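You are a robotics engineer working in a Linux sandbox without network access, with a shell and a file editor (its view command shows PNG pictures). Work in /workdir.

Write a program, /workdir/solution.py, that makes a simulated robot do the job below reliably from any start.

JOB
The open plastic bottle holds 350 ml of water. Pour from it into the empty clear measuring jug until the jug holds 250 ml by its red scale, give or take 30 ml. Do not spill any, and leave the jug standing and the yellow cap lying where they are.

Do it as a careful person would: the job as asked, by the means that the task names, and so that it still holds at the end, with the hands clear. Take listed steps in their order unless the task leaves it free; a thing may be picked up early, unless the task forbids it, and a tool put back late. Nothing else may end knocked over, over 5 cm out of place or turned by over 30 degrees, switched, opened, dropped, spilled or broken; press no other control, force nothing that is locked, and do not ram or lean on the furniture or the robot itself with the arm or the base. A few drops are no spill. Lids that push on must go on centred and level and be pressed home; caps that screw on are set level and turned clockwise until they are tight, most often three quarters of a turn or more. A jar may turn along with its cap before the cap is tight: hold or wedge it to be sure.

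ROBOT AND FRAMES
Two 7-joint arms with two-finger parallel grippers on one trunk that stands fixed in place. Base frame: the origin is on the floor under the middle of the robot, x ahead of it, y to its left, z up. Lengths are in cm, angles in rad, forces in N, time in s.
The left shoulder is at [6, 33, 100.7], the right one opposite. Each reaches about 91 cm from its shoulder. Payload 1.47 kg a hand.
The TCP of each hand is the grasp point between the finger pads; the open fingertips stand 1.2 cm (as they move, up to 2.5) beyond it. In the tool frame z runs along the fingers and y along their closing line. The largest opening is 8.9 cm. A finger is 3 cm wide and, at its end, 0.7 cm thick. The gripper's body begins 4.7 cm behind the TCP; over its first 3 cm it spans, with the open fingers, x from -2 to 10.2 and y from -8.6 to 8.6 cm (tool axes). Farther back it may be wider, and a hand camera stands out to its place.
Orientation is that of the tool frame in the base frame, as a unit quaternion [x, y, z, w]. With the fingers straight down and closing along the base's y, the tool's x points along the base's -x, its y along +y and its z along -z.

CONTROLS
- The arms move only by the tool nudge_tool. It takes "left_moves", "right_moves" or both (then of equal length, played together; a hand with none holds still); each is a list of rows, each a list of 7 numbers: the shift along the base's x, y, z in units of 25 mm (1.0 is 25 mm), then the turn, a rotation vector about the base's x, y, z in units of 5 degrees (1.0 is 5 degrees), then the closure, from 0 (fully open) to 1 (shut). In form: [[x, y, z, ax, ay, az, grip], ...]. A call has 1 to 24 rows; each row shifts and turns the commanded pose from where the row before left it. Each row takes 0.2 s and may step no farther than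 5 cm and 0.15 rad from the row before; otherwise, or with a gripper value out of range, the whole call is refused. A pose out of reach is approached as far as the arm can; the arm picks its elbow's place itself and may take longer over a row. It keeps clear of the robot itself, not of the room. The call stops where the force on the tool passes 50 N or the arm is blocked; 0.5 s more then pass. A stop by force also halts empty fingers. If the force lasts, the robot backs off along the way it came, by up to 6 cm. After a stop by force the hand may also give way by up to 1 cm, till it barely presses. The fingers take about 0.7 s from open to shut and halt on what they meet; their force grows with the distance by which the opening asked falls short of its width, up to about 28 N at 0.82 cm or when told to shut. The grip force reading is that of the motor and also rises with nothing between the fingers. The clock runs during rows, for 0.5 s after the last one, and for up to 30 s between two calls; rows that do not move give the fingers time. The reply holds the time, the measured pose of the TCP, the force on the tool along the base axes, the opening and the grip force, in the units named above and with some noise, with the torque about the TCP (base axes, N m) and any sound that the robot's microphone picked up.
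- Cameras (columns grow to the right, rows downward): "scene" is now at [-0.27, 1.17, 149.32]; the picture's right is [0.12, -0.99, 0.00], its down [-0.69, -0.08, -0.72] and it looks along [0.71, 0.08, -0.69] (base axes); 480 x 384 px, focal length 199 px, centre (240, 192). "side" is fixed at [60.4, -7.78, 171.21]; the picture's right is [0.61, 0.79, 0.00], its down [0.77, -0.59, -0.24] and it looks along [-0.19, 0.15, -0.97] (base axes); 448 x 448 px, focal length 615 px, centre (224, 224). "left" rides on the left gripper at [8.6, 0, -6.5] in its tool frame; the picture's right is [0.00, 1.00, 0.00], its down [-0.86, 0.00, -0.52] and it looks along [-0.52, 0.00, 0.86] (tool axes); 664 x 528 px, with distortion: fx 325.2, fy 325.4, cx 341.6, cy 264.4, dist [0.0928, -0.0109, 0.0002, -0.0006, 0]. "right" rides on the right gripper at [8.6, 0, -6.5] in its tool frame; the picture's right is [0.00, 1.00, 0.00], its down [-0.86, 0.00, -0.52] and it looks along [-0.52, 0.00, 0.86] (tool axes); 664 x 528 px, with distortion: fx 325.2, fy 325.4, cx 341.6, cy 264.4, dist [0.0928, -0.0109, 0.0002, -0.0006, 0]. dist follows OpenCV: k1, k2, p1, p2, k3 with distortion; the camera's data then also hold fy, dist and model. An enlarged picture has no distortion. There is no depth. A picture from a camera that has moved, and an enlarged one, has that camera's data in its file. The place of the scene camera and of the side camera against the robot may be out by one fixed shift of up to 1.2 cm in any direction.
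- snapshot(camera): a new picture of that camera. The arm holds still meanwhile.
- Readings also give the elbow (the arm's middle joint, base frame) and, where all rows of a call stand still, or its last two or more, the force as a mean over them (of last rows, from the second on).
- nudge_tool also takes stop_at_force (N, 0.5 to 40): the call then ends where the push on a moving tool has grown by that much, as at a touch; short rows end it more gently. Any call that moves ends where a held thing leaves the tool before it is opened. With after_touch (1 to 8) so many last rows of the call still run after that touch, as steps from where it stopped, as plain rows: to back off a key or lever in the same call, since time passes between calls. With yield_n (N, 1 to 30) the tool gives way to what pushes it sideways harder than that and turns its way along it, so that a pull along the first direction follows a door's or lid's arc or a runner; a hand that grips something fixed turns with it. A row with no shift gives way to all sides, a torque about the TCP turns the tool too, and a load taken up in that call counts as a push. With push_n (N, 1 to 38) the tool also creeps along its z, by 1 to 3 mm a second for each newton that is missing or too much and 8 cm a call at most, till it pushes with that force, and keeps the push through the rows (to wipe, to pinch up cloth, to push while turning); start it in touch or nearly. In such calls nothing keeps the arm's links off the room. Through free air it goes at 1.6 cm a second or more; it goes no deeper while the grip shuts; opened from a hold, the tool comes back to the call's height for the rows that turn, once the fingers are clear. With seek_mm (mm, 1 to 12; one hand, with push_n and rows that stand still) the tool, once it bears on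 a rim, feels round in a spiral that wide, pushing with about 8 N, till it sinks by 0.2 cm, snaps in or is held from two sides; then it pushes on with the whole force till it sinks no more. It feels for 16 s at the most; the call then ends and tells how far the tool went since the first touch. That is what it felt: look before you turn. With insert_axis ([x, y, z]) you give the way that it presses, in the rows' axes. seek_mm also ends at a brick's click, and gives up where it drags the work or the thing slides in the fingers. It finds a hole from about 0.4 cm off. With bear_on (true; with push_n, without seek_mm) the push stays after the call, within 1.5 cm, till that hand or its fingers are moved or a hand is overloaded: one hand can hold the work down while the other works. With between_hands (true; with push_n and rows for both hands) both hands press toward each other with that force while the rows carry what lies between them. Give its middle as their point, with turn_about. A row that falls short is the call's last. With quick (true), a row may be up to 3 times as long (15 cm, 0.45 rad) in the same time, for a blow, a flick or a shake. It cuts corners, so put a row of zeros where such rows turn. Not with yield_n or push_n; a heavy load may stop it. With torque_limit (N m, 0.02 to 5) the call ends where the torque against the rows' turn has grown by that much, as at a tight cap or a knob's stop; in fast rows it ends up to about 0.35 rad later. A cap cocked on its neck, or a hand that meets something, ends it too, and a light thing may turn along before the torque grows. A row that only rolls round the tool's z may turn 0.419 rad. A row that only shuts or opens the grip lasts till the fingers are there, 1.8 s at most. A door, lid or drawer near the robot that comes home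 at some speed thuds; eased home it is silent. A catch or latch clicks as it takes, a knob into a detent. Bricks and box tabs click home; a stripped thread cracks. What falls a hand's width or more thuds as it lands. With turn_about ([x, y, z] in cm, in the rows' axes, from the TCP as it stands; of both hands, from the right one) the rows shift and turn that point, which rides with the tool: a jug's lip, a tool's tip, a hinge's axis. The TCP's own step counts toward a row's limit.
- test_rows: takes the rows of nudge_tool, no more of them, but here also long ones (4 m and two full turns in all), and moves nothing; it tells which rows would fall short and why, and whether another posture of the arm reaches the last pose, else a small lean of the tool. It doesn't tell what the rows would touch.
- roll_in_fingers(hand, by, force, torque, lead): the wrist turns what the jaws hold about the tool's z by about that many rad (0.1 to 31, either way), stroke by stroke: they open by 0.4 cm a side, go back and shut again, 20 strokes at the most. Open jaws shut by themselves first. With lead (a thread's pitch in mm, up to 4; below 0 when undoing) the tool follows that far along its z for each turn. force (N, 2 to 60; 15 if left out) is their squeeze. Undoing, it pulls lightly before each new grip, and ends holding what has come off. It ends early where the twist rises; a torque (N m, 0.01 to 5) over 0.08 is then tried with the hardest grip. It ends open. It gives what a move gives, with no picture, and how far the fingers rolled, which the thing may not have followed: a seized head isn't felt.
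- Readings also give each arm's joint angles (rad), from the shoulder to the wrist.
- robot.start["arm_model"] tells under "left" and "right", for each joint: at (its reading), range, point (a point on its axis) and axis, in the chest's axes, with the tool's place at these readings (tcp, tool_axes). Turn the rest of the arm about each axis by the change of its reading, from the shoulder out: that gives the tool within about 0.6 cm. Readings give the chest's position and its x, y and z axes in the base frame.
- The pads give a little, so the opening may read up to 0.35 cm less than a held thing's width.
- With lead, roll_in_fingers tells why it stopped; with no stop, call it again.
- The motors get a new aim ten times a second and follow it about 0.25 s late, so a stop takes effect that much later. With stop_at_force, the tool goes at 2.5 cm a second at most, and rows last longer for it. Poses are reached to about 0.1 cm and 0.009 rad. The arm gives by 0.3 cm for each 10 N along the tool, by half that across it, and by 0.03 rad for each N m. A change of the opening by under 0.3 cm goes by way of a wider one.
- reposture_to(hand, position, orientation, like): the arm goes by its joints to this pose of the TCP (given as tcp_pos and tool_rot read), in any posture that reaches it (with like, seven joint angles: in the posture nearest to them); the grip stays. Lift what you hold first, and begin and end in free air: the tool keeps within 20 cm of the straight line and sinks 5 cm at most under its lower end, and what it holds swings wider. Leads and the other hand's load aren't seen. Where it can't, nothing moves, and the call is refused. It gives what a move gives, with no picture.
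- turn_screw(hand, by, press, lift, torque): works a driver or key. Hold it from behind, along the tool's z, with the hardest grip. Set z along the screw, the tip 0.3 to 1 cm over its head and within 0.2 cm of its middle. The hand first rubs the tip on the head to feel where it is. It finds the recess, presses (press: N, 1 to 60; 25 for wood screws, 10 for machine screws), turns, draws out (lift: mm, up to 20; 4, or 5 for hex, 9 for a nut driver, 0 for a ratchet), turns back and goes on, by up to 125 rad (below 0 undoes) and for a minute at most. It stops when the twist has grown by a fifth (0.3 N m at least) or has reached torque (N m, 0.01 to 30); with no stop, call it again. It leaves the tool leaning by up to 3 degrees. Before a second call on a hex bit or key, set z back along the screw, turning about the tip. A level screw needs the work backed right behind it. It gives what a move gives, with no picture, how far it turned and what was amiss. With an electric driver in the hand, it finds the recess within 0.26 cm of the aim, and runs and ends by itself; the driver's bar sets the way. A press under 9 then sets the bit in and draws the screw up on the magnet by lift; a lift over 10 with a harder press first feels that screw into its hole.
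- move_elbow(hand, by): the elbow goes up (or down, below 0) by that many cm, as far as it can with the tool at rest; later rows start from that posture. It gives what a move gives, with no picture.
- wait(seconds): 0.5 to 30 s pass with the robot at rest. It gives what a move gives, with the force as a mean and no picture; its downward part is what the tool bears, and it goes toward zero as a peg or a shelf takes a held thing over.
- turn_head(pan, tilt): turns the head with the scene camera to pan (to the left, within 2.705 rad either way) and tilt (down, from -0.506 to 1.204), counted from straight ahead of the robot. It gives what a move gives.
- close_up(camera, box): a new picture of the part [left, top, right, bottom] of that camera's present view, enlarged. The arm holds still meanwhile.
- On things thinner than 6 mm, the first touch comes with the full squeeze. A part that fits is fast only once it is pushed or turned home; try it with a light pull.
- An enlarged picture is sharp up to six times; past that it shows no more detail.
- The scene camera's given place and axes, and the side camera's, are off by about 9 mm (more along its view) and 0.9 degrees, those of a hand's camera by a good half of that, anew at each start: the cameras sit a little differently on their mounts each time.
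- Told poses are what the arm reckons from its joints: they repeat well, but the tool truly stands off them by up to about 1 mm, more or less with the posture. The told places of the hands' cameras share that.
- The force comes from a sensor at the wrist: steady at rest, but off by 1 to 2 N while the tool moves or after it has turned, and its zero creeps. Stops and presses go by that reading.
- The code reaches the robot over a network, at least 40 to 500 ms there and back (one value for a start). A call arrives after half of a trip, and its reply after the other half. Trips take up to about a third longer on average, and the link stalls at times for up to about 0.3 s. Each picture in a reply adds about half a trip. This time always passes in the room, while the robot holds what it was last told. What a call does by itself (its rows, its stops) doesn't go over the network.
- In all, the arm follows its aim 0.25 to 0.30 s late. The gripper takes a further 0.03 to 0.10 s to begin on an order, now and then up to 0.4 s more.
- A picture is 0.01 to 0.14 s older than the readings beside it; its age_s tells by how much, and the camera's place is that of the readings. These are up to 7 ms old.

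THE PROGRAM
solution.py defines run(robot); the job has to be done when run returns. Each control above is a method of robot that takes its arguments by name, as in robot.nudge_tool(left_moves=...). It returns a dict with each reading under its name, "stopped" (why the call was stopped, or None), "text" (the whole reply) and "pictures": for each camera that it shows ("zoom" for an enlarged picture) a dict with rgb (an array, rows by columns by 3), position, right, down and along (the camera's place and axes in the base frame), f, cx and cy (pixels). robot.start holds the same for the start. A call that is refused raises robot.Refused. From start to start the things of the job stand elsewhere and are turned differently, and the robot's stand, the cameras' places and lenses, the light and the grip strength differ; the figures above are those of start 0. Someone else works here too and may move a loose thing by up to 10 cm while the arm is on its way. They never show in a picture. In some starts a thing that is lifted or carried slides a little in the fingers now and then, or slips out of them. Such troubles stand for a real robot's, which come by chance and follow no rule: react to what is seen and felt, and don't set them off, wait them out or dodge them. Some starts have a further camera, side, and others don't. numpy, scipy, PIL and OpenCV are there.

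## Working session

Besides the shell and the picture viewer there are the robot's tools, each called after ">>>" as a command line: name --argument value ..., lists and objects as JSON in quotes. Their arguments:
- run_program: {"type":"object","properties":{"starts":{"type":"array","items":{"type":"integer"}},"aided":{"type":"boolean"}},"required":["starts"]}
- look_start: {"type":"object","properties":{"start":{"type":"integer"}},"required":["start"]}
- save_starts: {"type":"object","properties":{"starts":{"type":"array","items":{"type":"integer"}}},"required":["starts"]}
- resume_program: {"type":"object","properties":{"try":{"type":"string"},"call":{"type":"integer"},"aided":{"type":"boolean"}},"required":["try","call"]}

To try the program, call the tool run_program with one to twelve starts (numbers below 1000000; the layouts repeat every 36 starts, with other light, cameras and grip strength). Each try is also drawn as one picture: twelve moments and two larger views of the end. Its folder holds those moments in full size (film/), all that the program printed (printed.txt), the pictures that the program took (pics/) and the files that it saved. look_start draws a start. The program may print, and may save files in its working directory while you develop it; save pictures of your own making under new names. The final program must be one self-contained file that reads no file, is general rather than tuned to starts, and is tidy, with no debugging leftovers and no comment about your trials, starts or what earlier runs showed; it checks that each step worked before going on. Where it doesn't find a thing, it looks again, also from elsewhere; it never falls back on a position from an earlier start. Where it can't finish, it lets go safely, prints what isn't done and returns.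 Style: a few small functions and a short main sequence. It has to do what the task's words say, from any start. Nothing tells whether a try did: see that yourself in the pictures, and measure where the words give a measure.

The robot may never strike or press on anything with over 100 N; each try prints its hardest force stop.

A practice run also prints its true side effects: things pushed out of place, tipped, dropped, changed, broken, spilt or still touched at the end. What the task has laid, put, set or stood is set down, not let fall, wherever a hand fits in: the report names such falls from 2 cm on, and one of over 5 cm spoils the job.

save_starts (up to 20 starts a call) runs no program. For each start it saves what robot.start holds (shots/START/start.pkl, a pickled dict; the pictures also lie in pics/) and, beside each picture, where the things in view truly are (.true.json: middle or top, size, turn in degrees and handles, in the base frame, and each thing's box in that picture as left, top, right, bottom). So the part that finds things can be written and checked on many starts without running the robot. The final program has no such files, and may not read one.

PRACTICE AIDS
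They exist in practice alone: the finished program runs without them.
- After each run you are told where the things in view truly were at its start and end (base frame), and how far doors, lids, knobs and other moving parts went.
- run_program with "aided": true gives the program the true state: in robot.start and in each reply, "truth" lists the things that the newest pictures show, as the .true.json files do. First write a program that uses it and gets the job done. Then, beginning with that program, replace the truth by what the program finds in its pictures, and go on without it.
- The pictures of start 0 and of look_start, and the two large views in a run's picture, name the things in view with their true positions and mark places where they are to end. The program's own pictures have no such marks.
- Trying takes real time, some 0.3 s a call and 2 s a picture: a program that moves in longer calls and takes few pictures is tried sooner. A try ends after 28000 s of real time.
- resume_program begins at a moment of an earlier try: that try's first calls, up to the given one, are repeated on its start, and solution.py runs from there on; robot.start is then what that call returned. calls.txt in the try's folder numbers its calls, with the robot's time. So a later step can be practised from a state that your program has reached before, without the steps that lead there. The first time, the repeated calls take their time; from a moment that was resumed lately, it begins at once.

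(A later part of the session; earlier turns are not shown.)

View /workdir/pics/a.png

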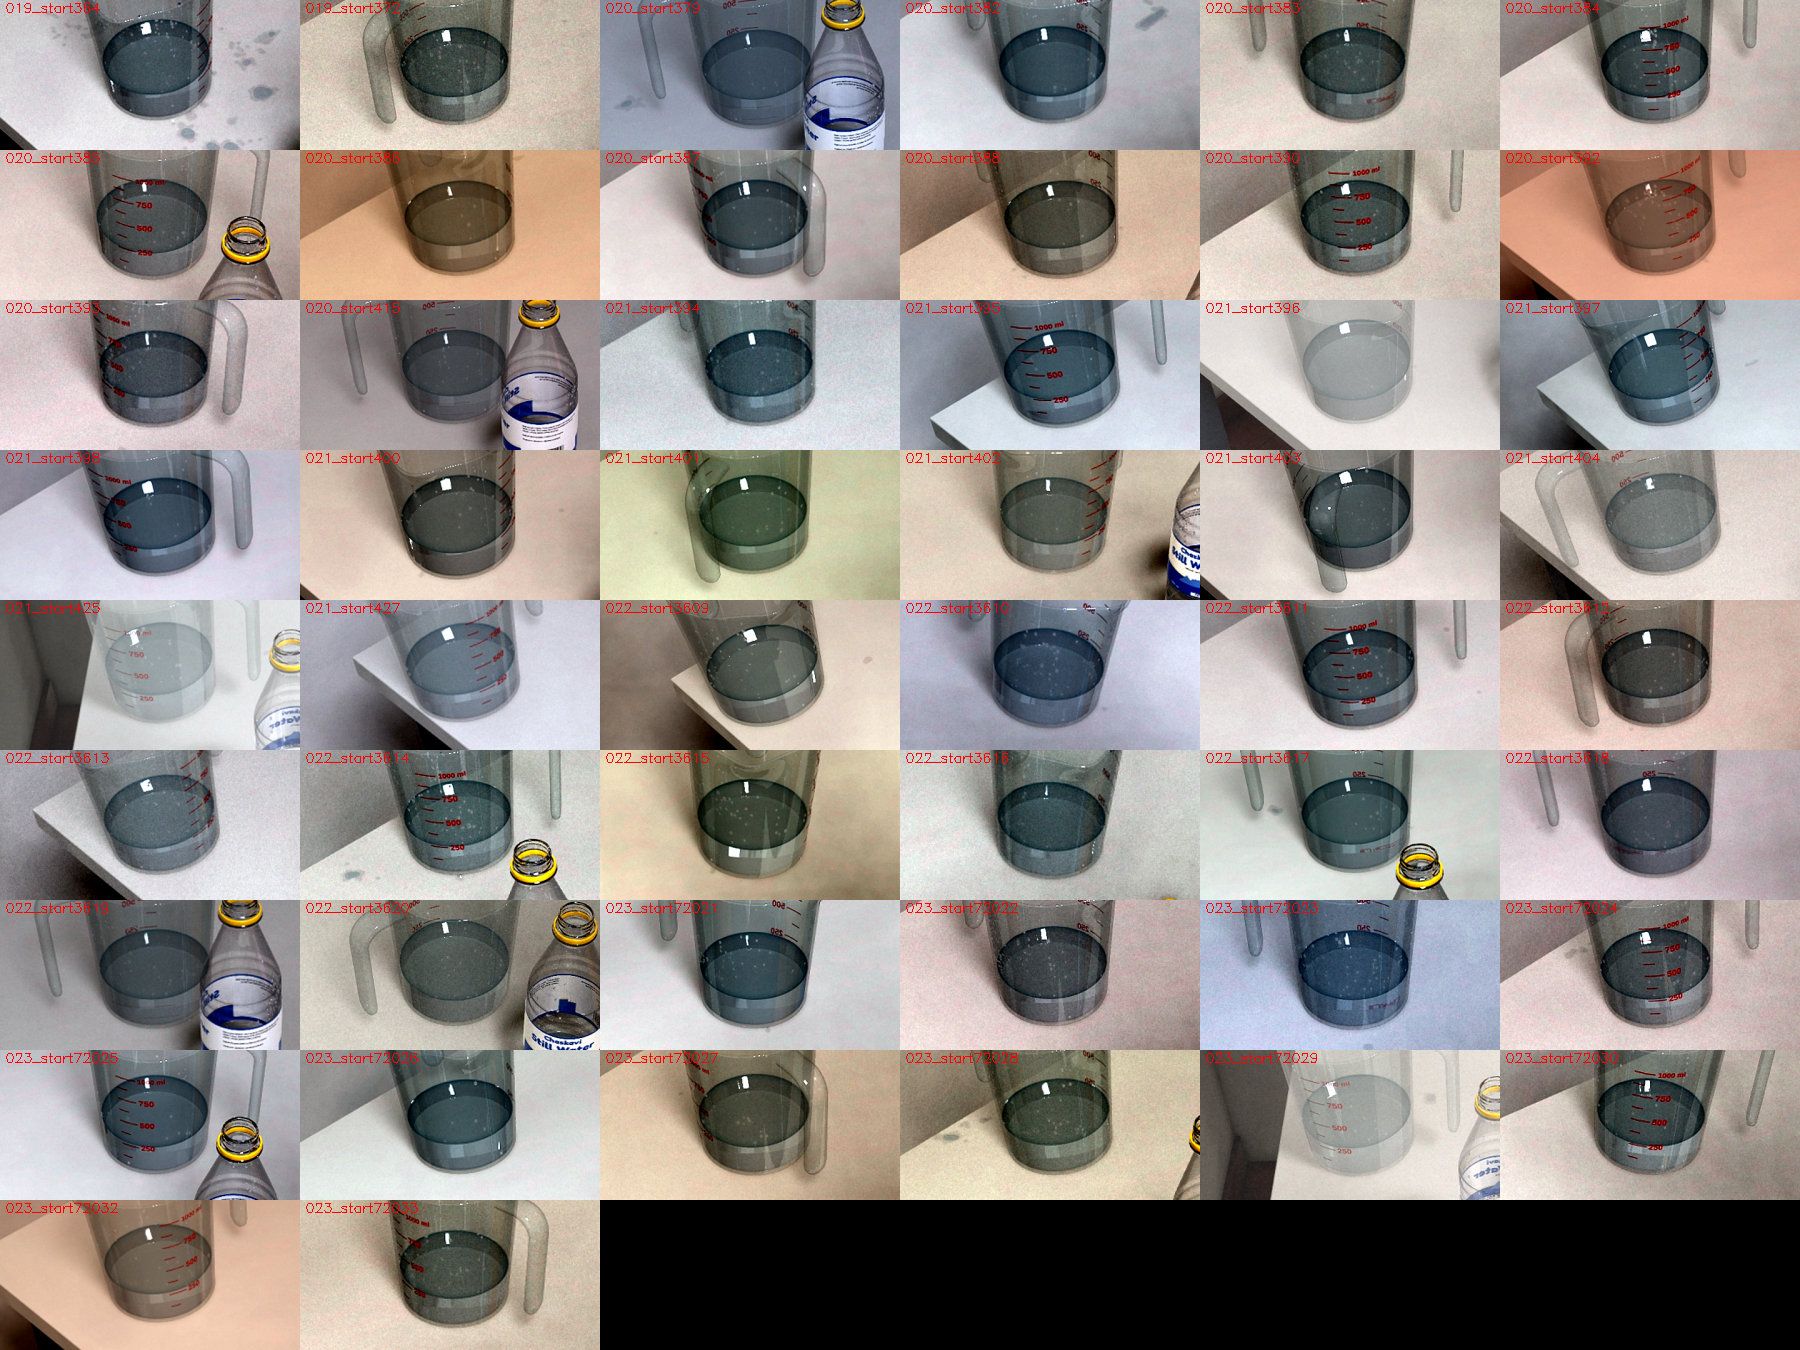

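View /workdir/pics/b.png

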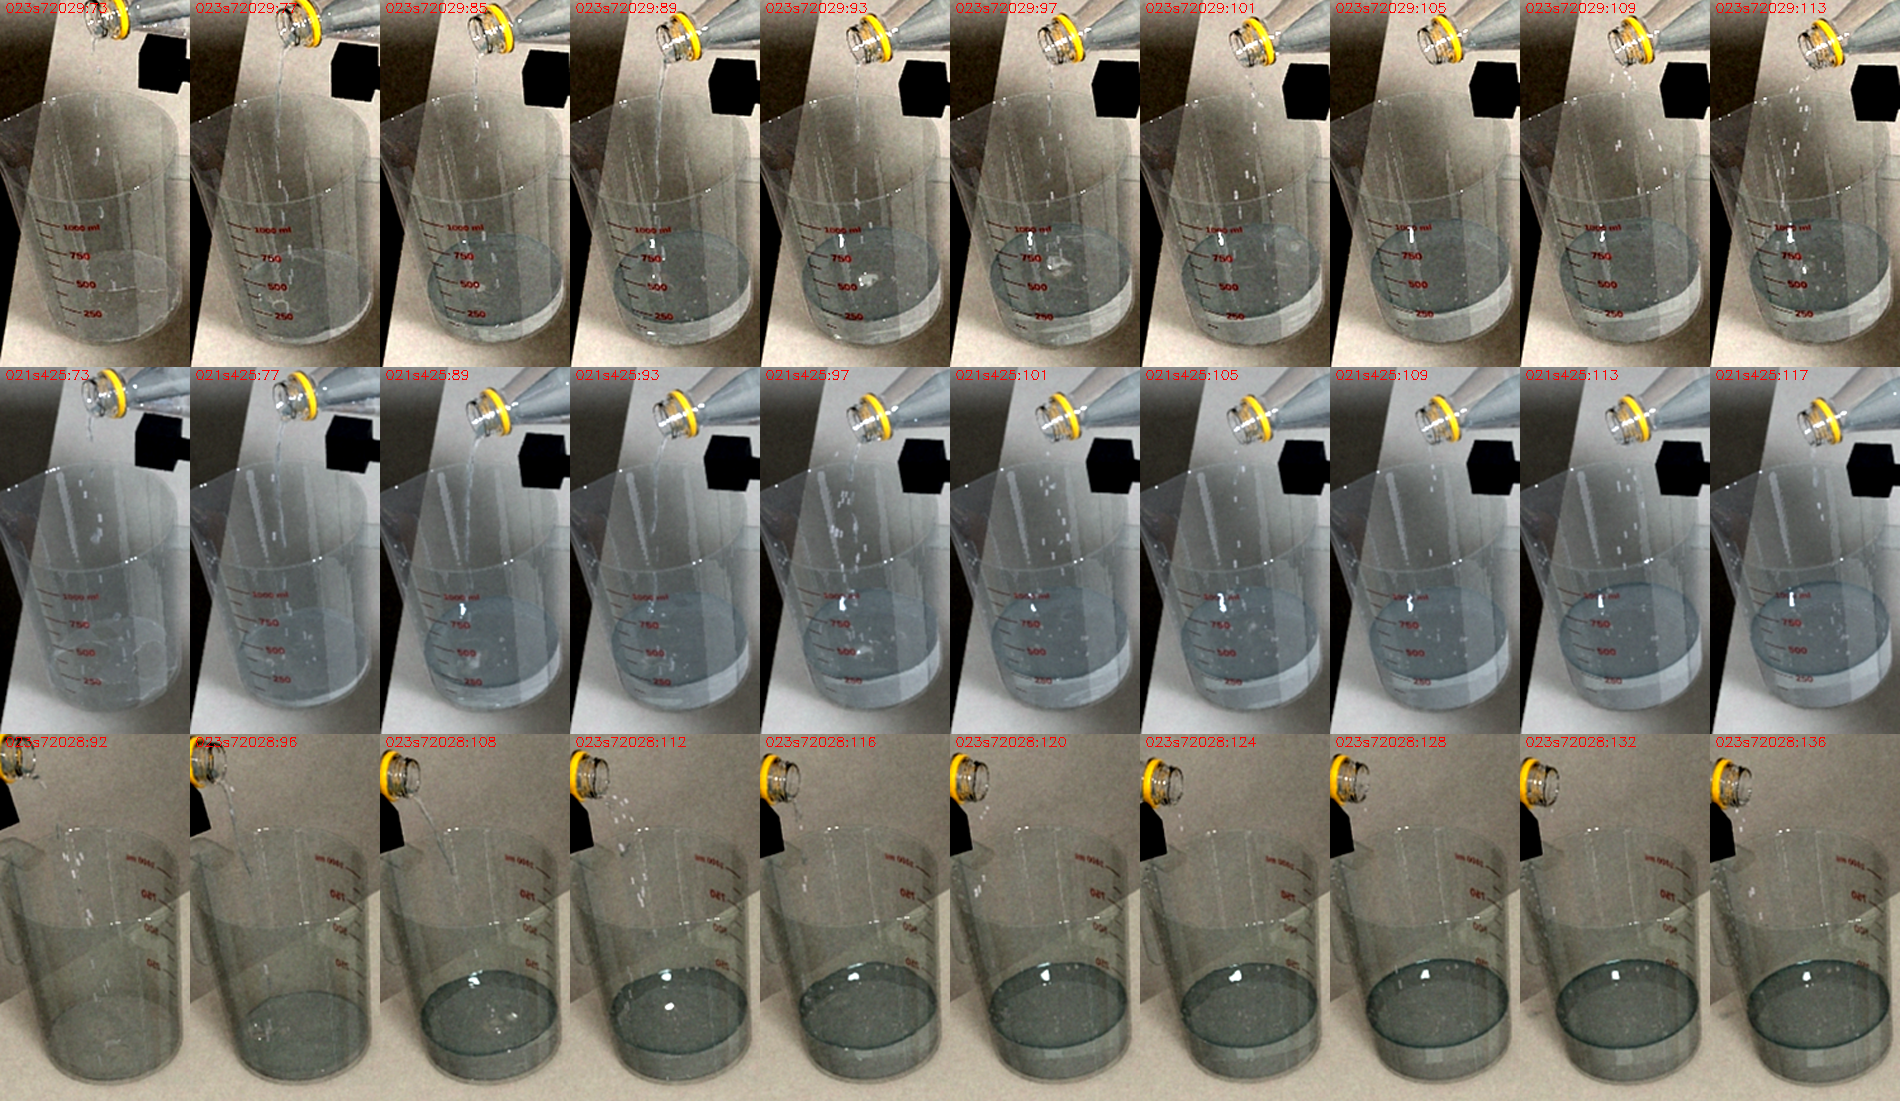

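```bash
cd /workdir/dev; ls; cat mk.sh; wc -l p*.py; cat p1_head.py p3_plan.py
```

```text
b1.py
b2.py
bak1
bak2
bak3
bak4
common.py
d1.py
d2.py
dev_tail.py
e1.py
exp2.py
fault_tail.py
fit0.py
fit1.py
g1.py
g2.out
g2.py
g3.py
g4.py
gap.py
grip_tail.py
h1.py
h2.py
h3.py
held.py
j10.py
j11.py
j2.py
j3.py
j4.py
j5.py
j6.py
j7.py
j8.py
j9.py
jugs.py
lean.py
lib0.py
lv.py
lv2.py
m.py
mc.py
mk.sh
null.py
old_p2.py
p1_head.py
p2_see.py
p3_plan.py
p4_steps.py
r1.py
room.py
rp.py
s1.py
show.py
slips.py
survey_tail.py
t2.py
tplan.py
tsee.py
v1.py
v2.py
v3.py
v4.py
v5.py
v6.py
v7.py
v8.py
y1.py
#!/bin/bash
# mk.sh final | log | extra
cd /workdir/dev; cat p1_head.py p2_see.py p3_plan.py p4_steps.py > ../solution.py
if [ "$1" != final ]; then cat dev_tail.py >> ../solution.py; [ "$1" = extra ] && echo "EXTRA = True" >> ../solution.py || echo "EXTRA = False" >> ../solution.py
else sed -i '/fit\.score=/d;/read_level\.info=/d' ../solution.py; fi
python -c "exec(open('/workdir/solution.py').read())" && wc -l ../solution.py
  229 p1_head.py
  231 p2_see.py
  124 p3_plan.py
  256 p4_steps.py
  840 total
"""Pour 250 ml from the open bottle into the measuring jug, then stand the bottle back.

One hand holds the bottle from the side and rolls it over the jug in small steps, while the
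head camera (or the idle hand's) follows the jug, the bottle's neck and the water level.
Lengths are in cm and angles in rad. A pose is a pair (TCP position, tool axes as columns).
"""
from collections import namedtuple
from contextlib import suppress
from functools import partial

import cv2
import numpy as np
from scipy.ndimage import map_coordinates, maximum_filter
from scipy.spatial.transform import Rotation

TARGET_ML, TOLERANCE_ML = 250, 30
ENOUGH_ML = TARGET_ML - TOLERANCE_ML / 2   # from here on the jug is not topped up
ATTEMPTS = 12
TABLE_Z = 75.0
UP = np.array([0.0, 0.0, 1.0])

BOTTLE_RADIUS, BOTTLE_HEIGHT = 3.2, 21.3
RING_HEIGHT = 19.9                   # the yellow ring on the bottle's neck
JUG_REACH, JUG_HEIGHT = 10.2, 14.5   # the reach takes in the handle, wherever it points
JUG_FLARE = 0.069                    # growth of the jug's radius with height
SCALE_ML, SCALE_HEIGHTS = (0, 125, 250, 375, 500), (0.3, 1.96, 3.57, 5.12, 6.61)   # the red marks

GRIP_HEIGHT = 9.5                    # on the bottle, well below its shoulder
GRIP_PITCH = np.radians(12)          # keeps the wrist off the table and the camera off the neck
GRIP_SHORT = 0.4                     # the TCP stays this short of the bottle's axis
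GRIP_REACH = 87.5                    # the farthest bottle, measured level from the shoulder
RING_IN_GRIP = np.array([GRIP_SHORT, 0.0, RING_HEIGHT - GRIP_HEIGHT])
LIFT = 4.5                           # clears the cap, even if the bottle slides
SLIDE_LIMIT = 2.0                    # beyond this the bottle is gripped anew
POUR_HEIGHT = 22.0                   # of the TCP, so that the lower knuckle clears the jug's handle
DRY_TILT, BRINK_TILT = np.radians([62, 78])   # the full bottle is far from running, and about to
WET_TILT, MAX_TILT = np.radians([90, 99])     # water must show in the jug, and the bottle is nearly empty
ML_PER_RAD = 1450                             # no more than this runs out for the tilt beyond the brink


class Trouble(Exception):
    """A step did not work."""


class Slid(Trouble):
    """The bottle is still held, but has slid too far in the fingers."""


class Moved(Trouble):
    """The jug is seen in a new place."""


# ---------------------------------------------------------------- geometry

def turn(vector):
    return cv2.Rodrigues(np.asarray(vector, float))[0]


def unit(vector):
    return vector / np.linalg.norm(vector)


def heading(angle):
    return np.array([np.cos(angle), np.sin(angle), 0.0])


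def bearing(vector):
    return np.arctan2(vector[1], vector[0])


def on_table(point):
    return np.r_[point[:2], TABLE_Z]


def apart(a, b):
    return np.linalg.norm((a - b)[..., :2], axis=-1)


def difference(a, b):
    """Shift and rotation vector that lead from pose a to pose b."""
    return b[0] - a[0], cv2.Rodrigues(b[1] @ a[1].T)[0].ravel()


def subdivide(poses, stride, swing):
    """The path through the poses, in steps of at most that length and angle."""
    path = [poses[0]]
    for a, b in zip(poses, poses[1:]):
        shift, spin = difference(a, b)
        count = int(max(np.linalg.norm(shift) / stride, np.linalg.norm(spin) / swing)) + 1
        path += [(a[0] + shift * k / count, turn(spin * k / count) @ a[1]) for k in range(1, count + 1)]
    return path


def side_on(yaw, pitch=GRIP_PITCH):
    """Tool axes with the fingers towards yaw and pitched down, the camera on top."""
    z = np.cos(pitch) * heading(yaw) - np.sin(pitch) * UP
    y = heading(yaw - np.pi / 2)
    return np.column_stack([np.cross(y, z), y, z])


def bottle_in_grip(ring):
    """Base and axes of the bottle in the grip's frame, given its ring: as it slides, it leans about a low point."""
    ahead, left, up = ring - RING_IN_GRIP
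    axes = turn(np.cross(UP, unit([ahead + 0.15 * up, left, RING_HEIGHT - BOTTLE_HEIGHT / 4])))
    return ring - RING_HEIGHT * axes[:, 2], axes


# ---------------------------------------------------------------- the arms

class Arm:
    """One arm: its kinematic model, its latest readings and its checked moves."""

    REST = np.array([0.0, -0.85, 0.2, 2.09, 0.07, 1.45, -2.96])   # camera on the table, head's view free

    def __init__(self, robot, name):
        self.robot, self.name, self.readings = robot, name, robot.start
        self.closure, self.ring, self.mount_error = 0.0, RING_IN_GRIP, None
        self.side = 1 if name == "left" else -1
        model = {key: np.array(value) for key, value in robot.start["arm_model"][name].items()}
        origin, axes = np.array(robot.start["chest position"]), np.array(robot.start["chest axes"])
        self.links = list(zip(origin + model["point"] @ axes, model["axis"] @ axes, model["at"]))
        self.tool = origin + model["tcp"] @ axes, (model["tool_axes"] @ axes).T
        self.limits = model["range"].T
        self.shoulder = self.links[0][0]

    def read(self, what):
        return np.array(self.readings[f"{self.name}_{what}"])

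    def pose(self):
        return self.read("tcp_pos"), Rotation.from_quat(self.read("tool_rot")).as_matrix()

    def yaw(self):
        return bearing(self.pose()[1][:, 2])

    def tilt(self):
        return np.arccos(np.clip(self.grip_frame()[1][2, 2], -1, 1))

    def grip_frame(self):
        """The TCP, and axes that ride with the hand: ahead, left and up when it takes the bottle."""
        tcp, axes = self.pose()
        return tcp, axes @ side_on(0.0).T

    def holds_bottle(self):
        return self.closure > 0 and abs(self.read("grip_width") - 2 * BOTTLE_RADIUS) < 1.0

    def slide(self):
        return RING_IN_GRIP[2] - self.ring[2]

    def bottle_pose(self):
        (tcp, frame), (base, axes) = self.grip_frame(), bottle_in_grip(self.ring)
        return tcp + frame @ base, frame @ axes

    def holding(self, foot, yaw):
        """The pose in which the held bottle is upright with its base at foot."""
        base, axes = bottle_in_grip(self.ring)
        frame = turn(yaw * UP) @ axes.T
        return foot - frame @ base, frame @ side_on(0.0)

    def chain(self, joints):
        """Tool pose, joint positions and joint axes at these joint angles."""
        axes, shift, points, hinges = np.eye(3), np.zeros(3), [], []
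        for (point, hinge, zero), angle in zip(self.links, joints):
            points.append(axes @ point + shift)
            hinges.append(axes @ hinge)
            axes = axes @ turn(hinge * (angle - zero))
            shift = points[-1] - axes @ point
        return (axes @ self.tool[0] + shift, axes @ self.tool[1]), np.array(points), np.array(hinges)

    def solve(self, pose, joints):
        """Joint angles that reach the pose with the least motion, as the arm does; else None."""
        for _ in range(40):
            now, points, hinges = self.chain(joints)
            shift, spin = difference(now, pose)
            error = np.concatenate([shift, 30 * spin])
            if np.linalg.norm(error) < 0.1:
                return joints
            jacobian = np.vstack([np.cross(hinges, now[0] - points).T, 30 * hinges.T])
            step = jacobian.T @ np.linalg.solve(jacobian @ jacobian.T + np.eye(6), error)
            joints = joints + step / max(1.0, abs(step).max() / 0.3)
        return None

    def rehearse(self, poses, joints):
        """The postures along a path through the poses; None if the arm can't follow it."""
        postures = []
        for pose in subdivide(poses, 3.0, 0.15):
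            joints = self.solve(pose, joints)
            if joints is None:
                return None
            postures.append(joints)
        return postures

    def call(self, control, **arguments):
        self.readings = getattr(self.robot, control)(**arguments)
        return self.readings["stopped"]

    def nudge(self, poses, stride, swing, **limits):
        """Move through the poses; returns why the robot stopped early, or None."""
        path = subdivide([self.pose(), *poses], stride, swing)
        rows = [np.r_[shift / 2.5, np.degrees(spin) / 5, self.closure].tolist()
                for shift, spin in map(difference, path, path[1:])]
        for first in range(0, len(rows), 24):
            stopped = self.call("nudge_tool", **{f"{self.name}_moves": rows[first:first + 24]}, **limits)
            if stopped:
                return stopped
        return None

    def move(self, *poses, stride=2.0, swing=0.06):
        self.confirm(poses[-1], self.nudge(poses, stride, swing))

    def take_posture(self, joints, detours=3):
        """Go there by the joints; where the robot finds no way, go half-way first."""
        pose = self.chain(joints)[0]
        try:
            self.confirm(pose, self.call("reposture_to", hand=self.name, position=pose[0].tolist(), like=joints.tolist(),
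                                         orientation=Rotation.from_matrix(pose[1]).as_quat().tolist()))
        except self.robot.Refused:
            if not detours:
                raise
            for posture in ((self.read("joint angles") + joints) / 2, joints):
                self.take_posture(posture, detours - 1)

    def confirm(self, pose, stopped):
        shift, spin = difference(self.pose(), pose)
        if stopped or np.linalg.norm(shift) > 0.8 or np.linalg.norm(spin) > 0.05:
            raise Trouble(f"the {self.name} hand did not get there: {stopped or 'it fell short'}")

    def grip(self, closure):
        self.closure, self.ring = closure, RING_IN_GRIP
        self.call("nudge_tool", **{f"{self.name}_moves": [[0, 0, 0, 0, 0, 0, closure]] * 2})
# ---------------------------------------------------------------- planning

# Balls (x, y, z, radius) in the tool frame that cover the hand, and the bottle's lower half in it.
HAND_BALLS = np.array([[0, 4.5, 0, 1.8], [0, -4.5, 0, 1.8], [0, 6.3, -6, 2.5], [0, -6.3, -6, 2.5],
                       [0, 0, -10, 5.5], [0, 0, -16, 5], [0, 0, -23, 5.5], [8.5, 0, -8, 3]])
BOTTLE_BALLS = np.array([[-7, 0, 1.5, BOTTLE_RADIUS], [0, 0, 0, BOTTLE_RADIUS]])
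HALF_WIDTH = 48.0   # the room beside the robot is not known to be free beyond this


def crowding(arm, postures, things, balls=HAND_BALLS):
    """Cost of how near the arm comes to the table, the room, its own base and things (foot, radius, height)."""
    idle_hand = arm.chain(arm.REST)[0][0] * [1, -1, 1] + [-4, 0, 6]
    worst = 0.0
    for joints in postures:
        (tcp, axes), points, _ = arm.chain(joints)
        centres = np.vstack([tcp + balls[:, :3] @ axes.T, np.linspace(points[4], points[3], 5)])
        radii = np.r_[balls[:, 3], 5, 6, 6, 6, 8]
        gaps = [centres[:, 2] - TABLE_Z, HALF_WIDTH - abs(centres[:, 1]),
                np.linalg.norm(centres - idle_hand, axis=1) - 14]
        for foot, radius, height in [*things, (arm.shoulder - 25 * UP, 8, 30)]:
            gaps.append(np.maximum(apart(centres, foot) - radius, centres[:, 2] - foot[2] - height))
        stretch = 15 * max(0.0, 1.1 - joints[3]) ** 2
        strain = 15 * max(0.0, 0.25 - min(*(joints - arm.limits[0]), *(arm.limits[1] - joints))) ** 2
        worst = max(worst, max(0.0, 2 - np.min(gaps - radii)) + stretch + strain)
    return worst


def within_reach(arm, bottle, doubt):
    """The bottle's place, taken to be up to doubt cm nearer where it seems just out of the arm's reach."""
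    way = on_table(arm.shoulder) - bottle
    return bottle + np.clip(np.linalg.norm(way) - GRIP_REACH, 0, doubt) * unit(way)


def approach_poses(bottle, yaw):
    """From above and behind the bottle down to the grip, with the neck in view on the way."""
    stages = (11, 24, 0.4), (9, 7, GRIP_PITCH), (4.5, 3.4, GRIP_PITCH), (GRIP_SHORT, 0, GRIP_PITCH)
    return [(bottle + (GRIP_HEIGHT + above) * UP - back * heading(yaw), side_on(yaw, pitch))
            for back, above, pitch in stages]


def pour_pose(arm, jug, yaw, tilt):
    """Upright the bottle hangs low beside the jug; from DRY_TILT on its mouth is over the jug's middle."""
    early = max(0.0, 1 - tilt / DRY_TILT)
    yaw += arm.side * 0.3 * early
    inward = heading(yaw - arm.side * np.pi / 2)
    distance = 1.5 + (BOTTLE_HEIGHT - GRIP_HEIGHT) + 7 * early - arm.slide() * (1 - early)
    height = POUR_HEIGHT - early ** 2 * (POUR_HEIGHT - GRIP_HEIGHT - LIFT - arm.slide())
    return jug - distance * inward - heading(yaw) + height * UP, turn(tilt * np.cross(UP, inward)) @ side_on(yaw)


def tilt_poses(arm, jug, yaw, first, last):
    return [pour_pose(arm, jug, yaw, tilt) for tilt in np.linspace(first, last, int(abs(last - first) / 0.25) + 2)]


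def cheapest(options):
    return min(options, key=lambda option: option[0], default=None)


def plan_carry(arm, joints, begin, end, jug):
    """(cost, poses, last posture) of the best way past the jug: direct, round its near side or over it."""
    front = bearing(arm.shoulder - jug)
    first, last = (front + bearing(turn(-front * UP) @ (pose[0] - jug)) for pose in (begin, end))
    round_it = [(np.r_[(jug + 24 * heading(first + part * (last - first)))[:2], end[0][2]],
                 turn(part * difference(begin, end)[1]) @ begin[1]) for part in (0.3, 0.7)]
    over_it = [(position + (JUG_HEIGHT + 2) * UP, axes) for position, axes in (begin, end)]
    options = []
    for detour, via in ((0.0, []), (0.3, round_it), (1.5, over_it)):
        if options and cheapest(options)[0] <= detour:
            break
        postures = arm.rehearse([begin, *via, end], joints)
        if postures:
            cost = crowding(arm, postures[1:], [(jug, JUG_REACH, JUG_HEIGHT)], np.vstack([HAND_BALLS, BOTTLE_BALLS]))
            options.append((detour + cost, [*via, end], postures[-1]))
    return cheapest(options)


def plan_pour(arm, joints, begin, jug):
    """(cost, yaw, carrying poses) of the best side to pour from, or None."""
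    options = []
    for swerve in (0.0, 0.2, -0.2, 0.4, -0.4, 0.6):
        if options and cheapest(options)[0] <= 2 * abs(swerve):
            break
        yaw = bearing(jug - arm.shoulder) + arm.side * swerve
        poses = tilt_poses(arm, jug, yaw, 0.0, MAX_TILT)
        carry = plan_carry(arm, joints, begin, poses[0], jug)
        postures = carry and arm.rehearse(poses, carry[2])
        if postures:
            options.append((2 * abs(swerve) + carry[0] + crowding(arm, postures, []), yaw, carry[1]))
    return cheapest(options)


def plan_grips(arm, bottle, jug):
    """(cost, yaw, postures from the grip back up) of each side that the bottle can be taken from."""
    options = []
    for swerve in np.arange(-1.5, 1.6, 0.25):
        yaw = bearing(bottle - arm.shoulder) + swerve
        poses = approach_poses(bottle, yaw)[::-1]
        plane = bearing(bottle - 25 * heading(yaw) - arm.shoulder)
        elbow_up = np.array([-arm.side * plane, 0.7, 0, 1.7, 0, -0.9, 0])
        first = arm.rehearse([(bottle - 25 * (heading(yaw) - heading(plane)) + GRIP_HEIGHT * UP, side_on(plane)),
                              poses[0]], elbow_up)
        postures = first and arm.rehearse(poses, first[-1])
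        if postures:
            cost = 0.5 * abs(swerve) + crowding(arm, postures, [(jug, JUG_REACH, JUG_HEIGHT)])
            options.append((cost, yaw, postures))
    return sorted(options, key=lambda option: option[0])


def plan_job(arms, bottle, jug):
    """The arm, grip yaw and first posture that suit both the bottle and the jug best."""
    options = []
    for arm in arms:
        place = within_reach(arm, bottle, 4.0)
        for cost, yaw, postures in plan_grips(arm, place, jug)[:3]:
            cost += 2 * apart(place, bottle)
            if options and cheapest(options)[0] <= cost:
                break
            position, axes = approach_poses(place, yaw)[-1]
            pour = plan_pour(arm, postures[0], (position + LIFT * UP, axes), jug)
            if pour:
                options.append((cost + pour[0], arm, yaw, postures[-1]))
    if not options:
        raise Trouble("neither hand reaches both the bottle and the jug")
    return cheapest(options)
```

```bash
cd /workdir/dev; cat p4_steps.py
```

```text
# ---------------------------------------------------------------- the steps

class Table:
    """Where the bottle and the jug stand, the ml that the jug holds and at most can hold by now, and the cameras."""

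    def __init__(self):
        self.bottle = self.jug = self.home = None
        self.ml, self.most_ml, self.cameras, self.rough = 0.0, 0.0, [], True

    def survey(self, robot, arms):
        """Find both things with the head's and the hands' cameras, from other viewpoints if need be."""
        self.rough = True
        for pan, swing in ((-0.05, 0.0), (0.2, 1.0), (-0.3, -1.0)):
            for arm in arms:
                arm.take_posture(arm.REST + swing * np.array([0.1, 0.3, 0, -0.3, 0, 0.15, 0]))
            robot.turn_head(pan=pan, tilt=0.8)
            self.cameras = head, left, right = [Camera(robot, name) for name in ("scene", "left", "right")]
            pictures = [head.zoom(68 * heading(pan) + 80 * UP, 45), left.view, right.view]
            self.bottle, self.jug = (self.locate(shape, search(pictures, shape)) for shape in (RING, JUG))
            if self.bottle is not None and self.jug is not None:
                return
        raise Trouble("the standing bottle and jug were not both found")

    def locate(self, shape, guess):
        """The place that two or more cameras confirm, the nearer ones counting for more; else None."""
        sightings = [(camera, camera.find(shape, guess, 5)) for camera in self.cameras]
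        sightings = [(camera, foot) for camera, foot in sightings if foot is not None]
        if len(sightings) < 2:
            return None
        weights = [pixels_per_cm(camera.view, foot) for camera, foot in sightings]
        place = np.average([foot for _, foot in sightings], axis=0, weights=weights)
        for camera, foot in sightings:
            camera.register(foot + shape.height * UP, place + shape.height * UP)
        return place

    def refine(self, bottle):
        """Take over a near look at the bottle; the first one also tells how far the survey is out for the jug."""
        if self.rough:
            middle, error = self.jug + JUG.height * UP, bottle - self.bottle
            for camera in self.cameras:
                camera.register(middle, middle + error)
            self.jug = self.jug + error
        self.bottle, self.rough = bottle, False

    def check_jug(self):
        """Look for the jug again: it has moved if a camera sees it elsewhere and none in its old place."""
        before = self.jug
        for camera in self.cameras:
            foot = camera.find(JUG, before, 12)
            if foot is not None:
                self.jug = foot
                if apart(foot, before) < 2.0:
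                    return
        if self.jug is not before:
            raise Moved("the jug is not where it was")


def get_ready(arm):
    """Set the hand's camera right, and turn the elbow in so that it won't swing out as the arm draws back."""
    hand_picture(arm, arm.robot.start["pictures"][arm.name])
    with suppress(Trouble, arm.robot.Refused):
        arm.take_posture(np.where([1, 0, 1, 0, 1, 0, 1], arm.REST, arm.read("joint angles")))


def reach_out(robot, arms, table):
    """Choose the arm and bring its hand above the bottle; returns the arm and the yaw to grip with."""
    table.survey(robot, arms)
    _, arm, yaw, posture = plan_job(arms, table.bottle, table.jug)
    table.cameras = [camera for camera in table.cameras if camera.name != arm.name]
    arm.take_posture(posture)
    return arm, yaw


def take_bottle(arm, table, yaw):
    """Close in on the bottle, looking before each move, then grip and lift it."""
    for stage, span, within, leeway in ((1, 6, "table", 3.0), (2, 1.4, "space", 1.5), (3, 1.4, "view", 0.9)):
        if stage < 3:
            table.check_jug()
        from_afar = Camera(arm.robot, arm.name).zoom(table.bottle + RING_HEIGHT * UP, 9) if stage == 1 else None
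        foot = fit(hand_picture(arm, from_afar), RING, table.bottle, span, within)
        if foot is None or apart(foot, table.bottle) > leeway:
            raise Trouble("the bottle is not where it was")
        table.refine(on_table(foot))
        arm.move(approach_poses(within_reach(arm, table.bottle, 0.8), yaw)[stage])
    arm.grip(1.0)
    if not arm.holds_bottle():
        raise Trouble("the fingers missed the bottle")
    table.bottle = on_table(arm.bottle_pose()[0])
    if table.home is None:
        table.home = table.bottle
    arm.move(arm.holding(table.bottle + LIFT * UP, yaw), stride=1.0)
    check_hold(arm)


def check_hold(arm, slide_limit=SLIDE_LIMIT):
    if not arm.holds_bottle():
        raise Trouble("the bottle has slipped out of the fingers")
    see_hold(arm)
    if arm.slide() > slide_limit:
        raise Slid(f"the bottle has slid {arm.slide():.1f} cm in the fingers")


def carry(arm, table, poses, slide_limit=SLIDE_LIMIT):
    """Go through the poses in short legs, so as not to run into a shifted jug or drag a sliding bottle."""
    for pose in subdivide([arm.pose(), *poses], 6.0, 0.4)[1:]:
        table.check_jug()
        arm.move(pose, swing=0.08)
        check_hold(arm, slide_limit)


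def carry_to_jug(arm, table):
    """Bring the bottle beside the jug; returns the yaw to pour with."""
    for _ in range(4):
        plan = plan_pour(arm, arm.read("joint angles"), arm.pose(), table.jug)
        if not plan:
            raise Trouble("the jug is out of this hand's reach")
        with suppress(Moved):
            carry(arm, table, plan[2])
            return plan[1]
    raise Trouble("the jug does not stay in its place")


def watch(arm, table, least):
    """Place the jug by the held bottle's ring, seen in the same picture, and read the ml in it."""
    (base, axes), before = arm.bottle_pose(), table.jug
    ring = base + RING_HEIGHT * axes[:, 2]
    for camera in table.cameras:
        picture = camera.zoom(before + 14 * UP, 16.5)
        offset = fit(in_frame(camera.aimed(picture), base, axes), RING, np.zeros(3), 4, "view")
        if offset is not None:
            camera.register(ring + axes @ offset, ring)
        foot = fit(camera.aimed(picture), JUG, before, 11)
        ml = None if foot is None else read_level(camera.aimed(picture), foot)
        if ml and ml > table.most_ml:
            ml = 0.0   # a mark on the dry wall, not water
        if ml is not None and ml >= least:
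            table.jug, table.ml = foot, ml
            if apart(foot, before) < 2.0:
                return
    if table.jug is before:
        raise Trouble("the jug and its water are not seen under the bottle's mouth")


def fill(arm, table, jug, yaw):
    """From DRY_TILT, tip the bottle in ever smaller steps till the water is at the mark or the jug shifts."""
    tilt, brink = DRY_TILT, BRINK_TILT + table.ml / ML_PER_RAD
    try:
        while table.ml < TARGET_ML - 9 and tilt < MAX_TILT and apart(jug, table.jug) < 2.5:
            tilt = max(tilt + np.clip((TARGET_ML - table.ml) / ML_PER_RAD / 3, 0.005, 0.035), min(tilt + 0.15, brink))
            table.most_ml = max(table.most_ml, ML_PER_RAD * (tilt - BRINK_TILT))
            arm.move(pour_pose(arm, jug, yaw, tilt), swing=0.03)
            arm.call("wait", seconds=1.3)
            check_hold(arm)
            watch(arm, table, least=table.ml - 30 if table.ml > 100 else 50 * (tilt > WET_TILT))
    finally:
        arm.move(pour_pose(arm, jug, yaw, DRY_TILT))


def pour(arm, table, yaw):
    """Roll the bottle over the jug, fill till the calm water is at the mark, and right the bottle."""
    jug = table.jug
    try:
        carry(arm, table, tilt_poses(arm, jug, yaw, 0.0, DRY_TILT)[1:])
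        for _ in range(4):
            arm.call("wait", seconds=1.0)
            watch(arm, table, least=50 * (table.ml > 100))
            if table.ml > ENOUGH_ML:
                return
            if apart(jug, table.jug) > 4.0:
                raise Moved("the jug is not under the bottle's mouth")
            centred = tilt_poses(arm, table.jug, yaw, DRY_TILT, MAX_TILT)
            if apart(jug, table.jug) > 1.5 and arm.rehearse(centred, arm.read("joint angles")):
                jug = table.jug
                carry(arm, table, centred[:1])
            fill(arm, table, jug, yaw)
        raise Trouble("the water does not reach the mark")
    finally:
        arm.move(*tilt_poses(arm, jug, yaw, arm.tilt(), 0.0)[1:])


def carry_home(arm, table, yaw):
    """Carry the bottle back over its own place, or as near to there as the jug now lets it."""
    for _ in range(4):
        check_hold(arm, np.inf)
        away, base = table.home - table.jug, arm.bottle_pose()[0]
        place = table.jug + unit(away) * max(np.linalg.norm(away), JUG_REACH + BOTTLE_RADIUS + 1)
        if apart(base, place) < 2.5 and abs(arm.yaw() - yaw) < 0.3:
            return
        begin = arm.holding(on_table(base) + LIFT * UP, arm.yaw())
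        plan = plan_carry(arm, arm.read("joint angles"), begin, arm.holding(place + LIFT * UP, yaw), table.jug)
        if not plan:
            raise Trouble("there is no way back for the bottle")
        with suppress(Slid, Moved):
            carry(arm, table, [begin, *plan[1]], arm.slide() + SLIDE_LIMIT)


def set_down(arm, table):
    """Right the bottle about its base, and lower it till the table takes it."""
    base, yaw = arm.bottle_pose()[0], arm.yaw()
    table.bottle = on_table(base)
    arm.nudge([arm.holding(base, yaw)], 1.0, 0.06)
    if not arm.nudge([arm.holding(table.bottle - 2.0 * UP, yaw)], 0.3, 0.06, stop_at_force=4):
        raise Trouble("the bottle did not meet the table")


def let_go(arm, table):
    """Set down what is held, open the hand and take it back up."""
    if arm.holds_bottle():
        set_down(arm, table)
    arm.grip(0.0)
    way_out = [pose for pose in approach_poses(table.bottle, arm.yaw())[::-1] if pose[0][2] > arm.pose()[0][2] + 1]
    if way_out:
        arm.move(*way_out)


def attempt(table, arm, yaw):
    """One go with one grip. Whatever comes of it, the bottle is stood back."""
    try:
        take_bottle(arm, table, yaw)
        pour(arm, table, carry_to_jug(arm, table))
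    finally:
        with suppress(Trouble):
            carry_home(arm, table, yaw)
        let_go(arm, table)


def report(robot, arms, table):
    """Look at the table once more with the hands drawn back, and tell what is done and what isn't."""
    done = "Done" if abs(table.ml - TARGET_ML) <= TOLERANCE_ML else "Not done"
    print(f"{done}: the jug was last seen to hold {table.ml:.0f} ml of the {TARGET_ML} ml asked for.")
    try:
        if any(arm.holds_bottle() for arm in arms):
            raise Trouble("the bottle is still in the hand")
        table.survey(robot, arms)
        if table.home is not None and apart(table.bottle, table.home) > 5:
            raise Trouble("the bottle stands away from its place")
    except (Trouble, robot.Refused) as trouble:
        print(f"Not done: {trouble}.")


def run(robot):
    arms, table, grip = [Arm(robot, "right"), Arm(robot, "left")], Table(), None
    for arm in arms:
        get_ready(arm)
    for _ in range(ATTEMPTS):
        try:
            grip = grip or reach_out(robot, arms, table)
            attempt(table, *grip)
        except (Trouble, robot.Refused) as trouble:
            print(f"Trouble: {trouble}.")
            grip = grip if isinstance(trouble, Slid) else None
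        if table.ml > ENOUGH_ML or any(arm.holds_bottle() for arm in arms):
            break
    report(robot, arms, table)
```

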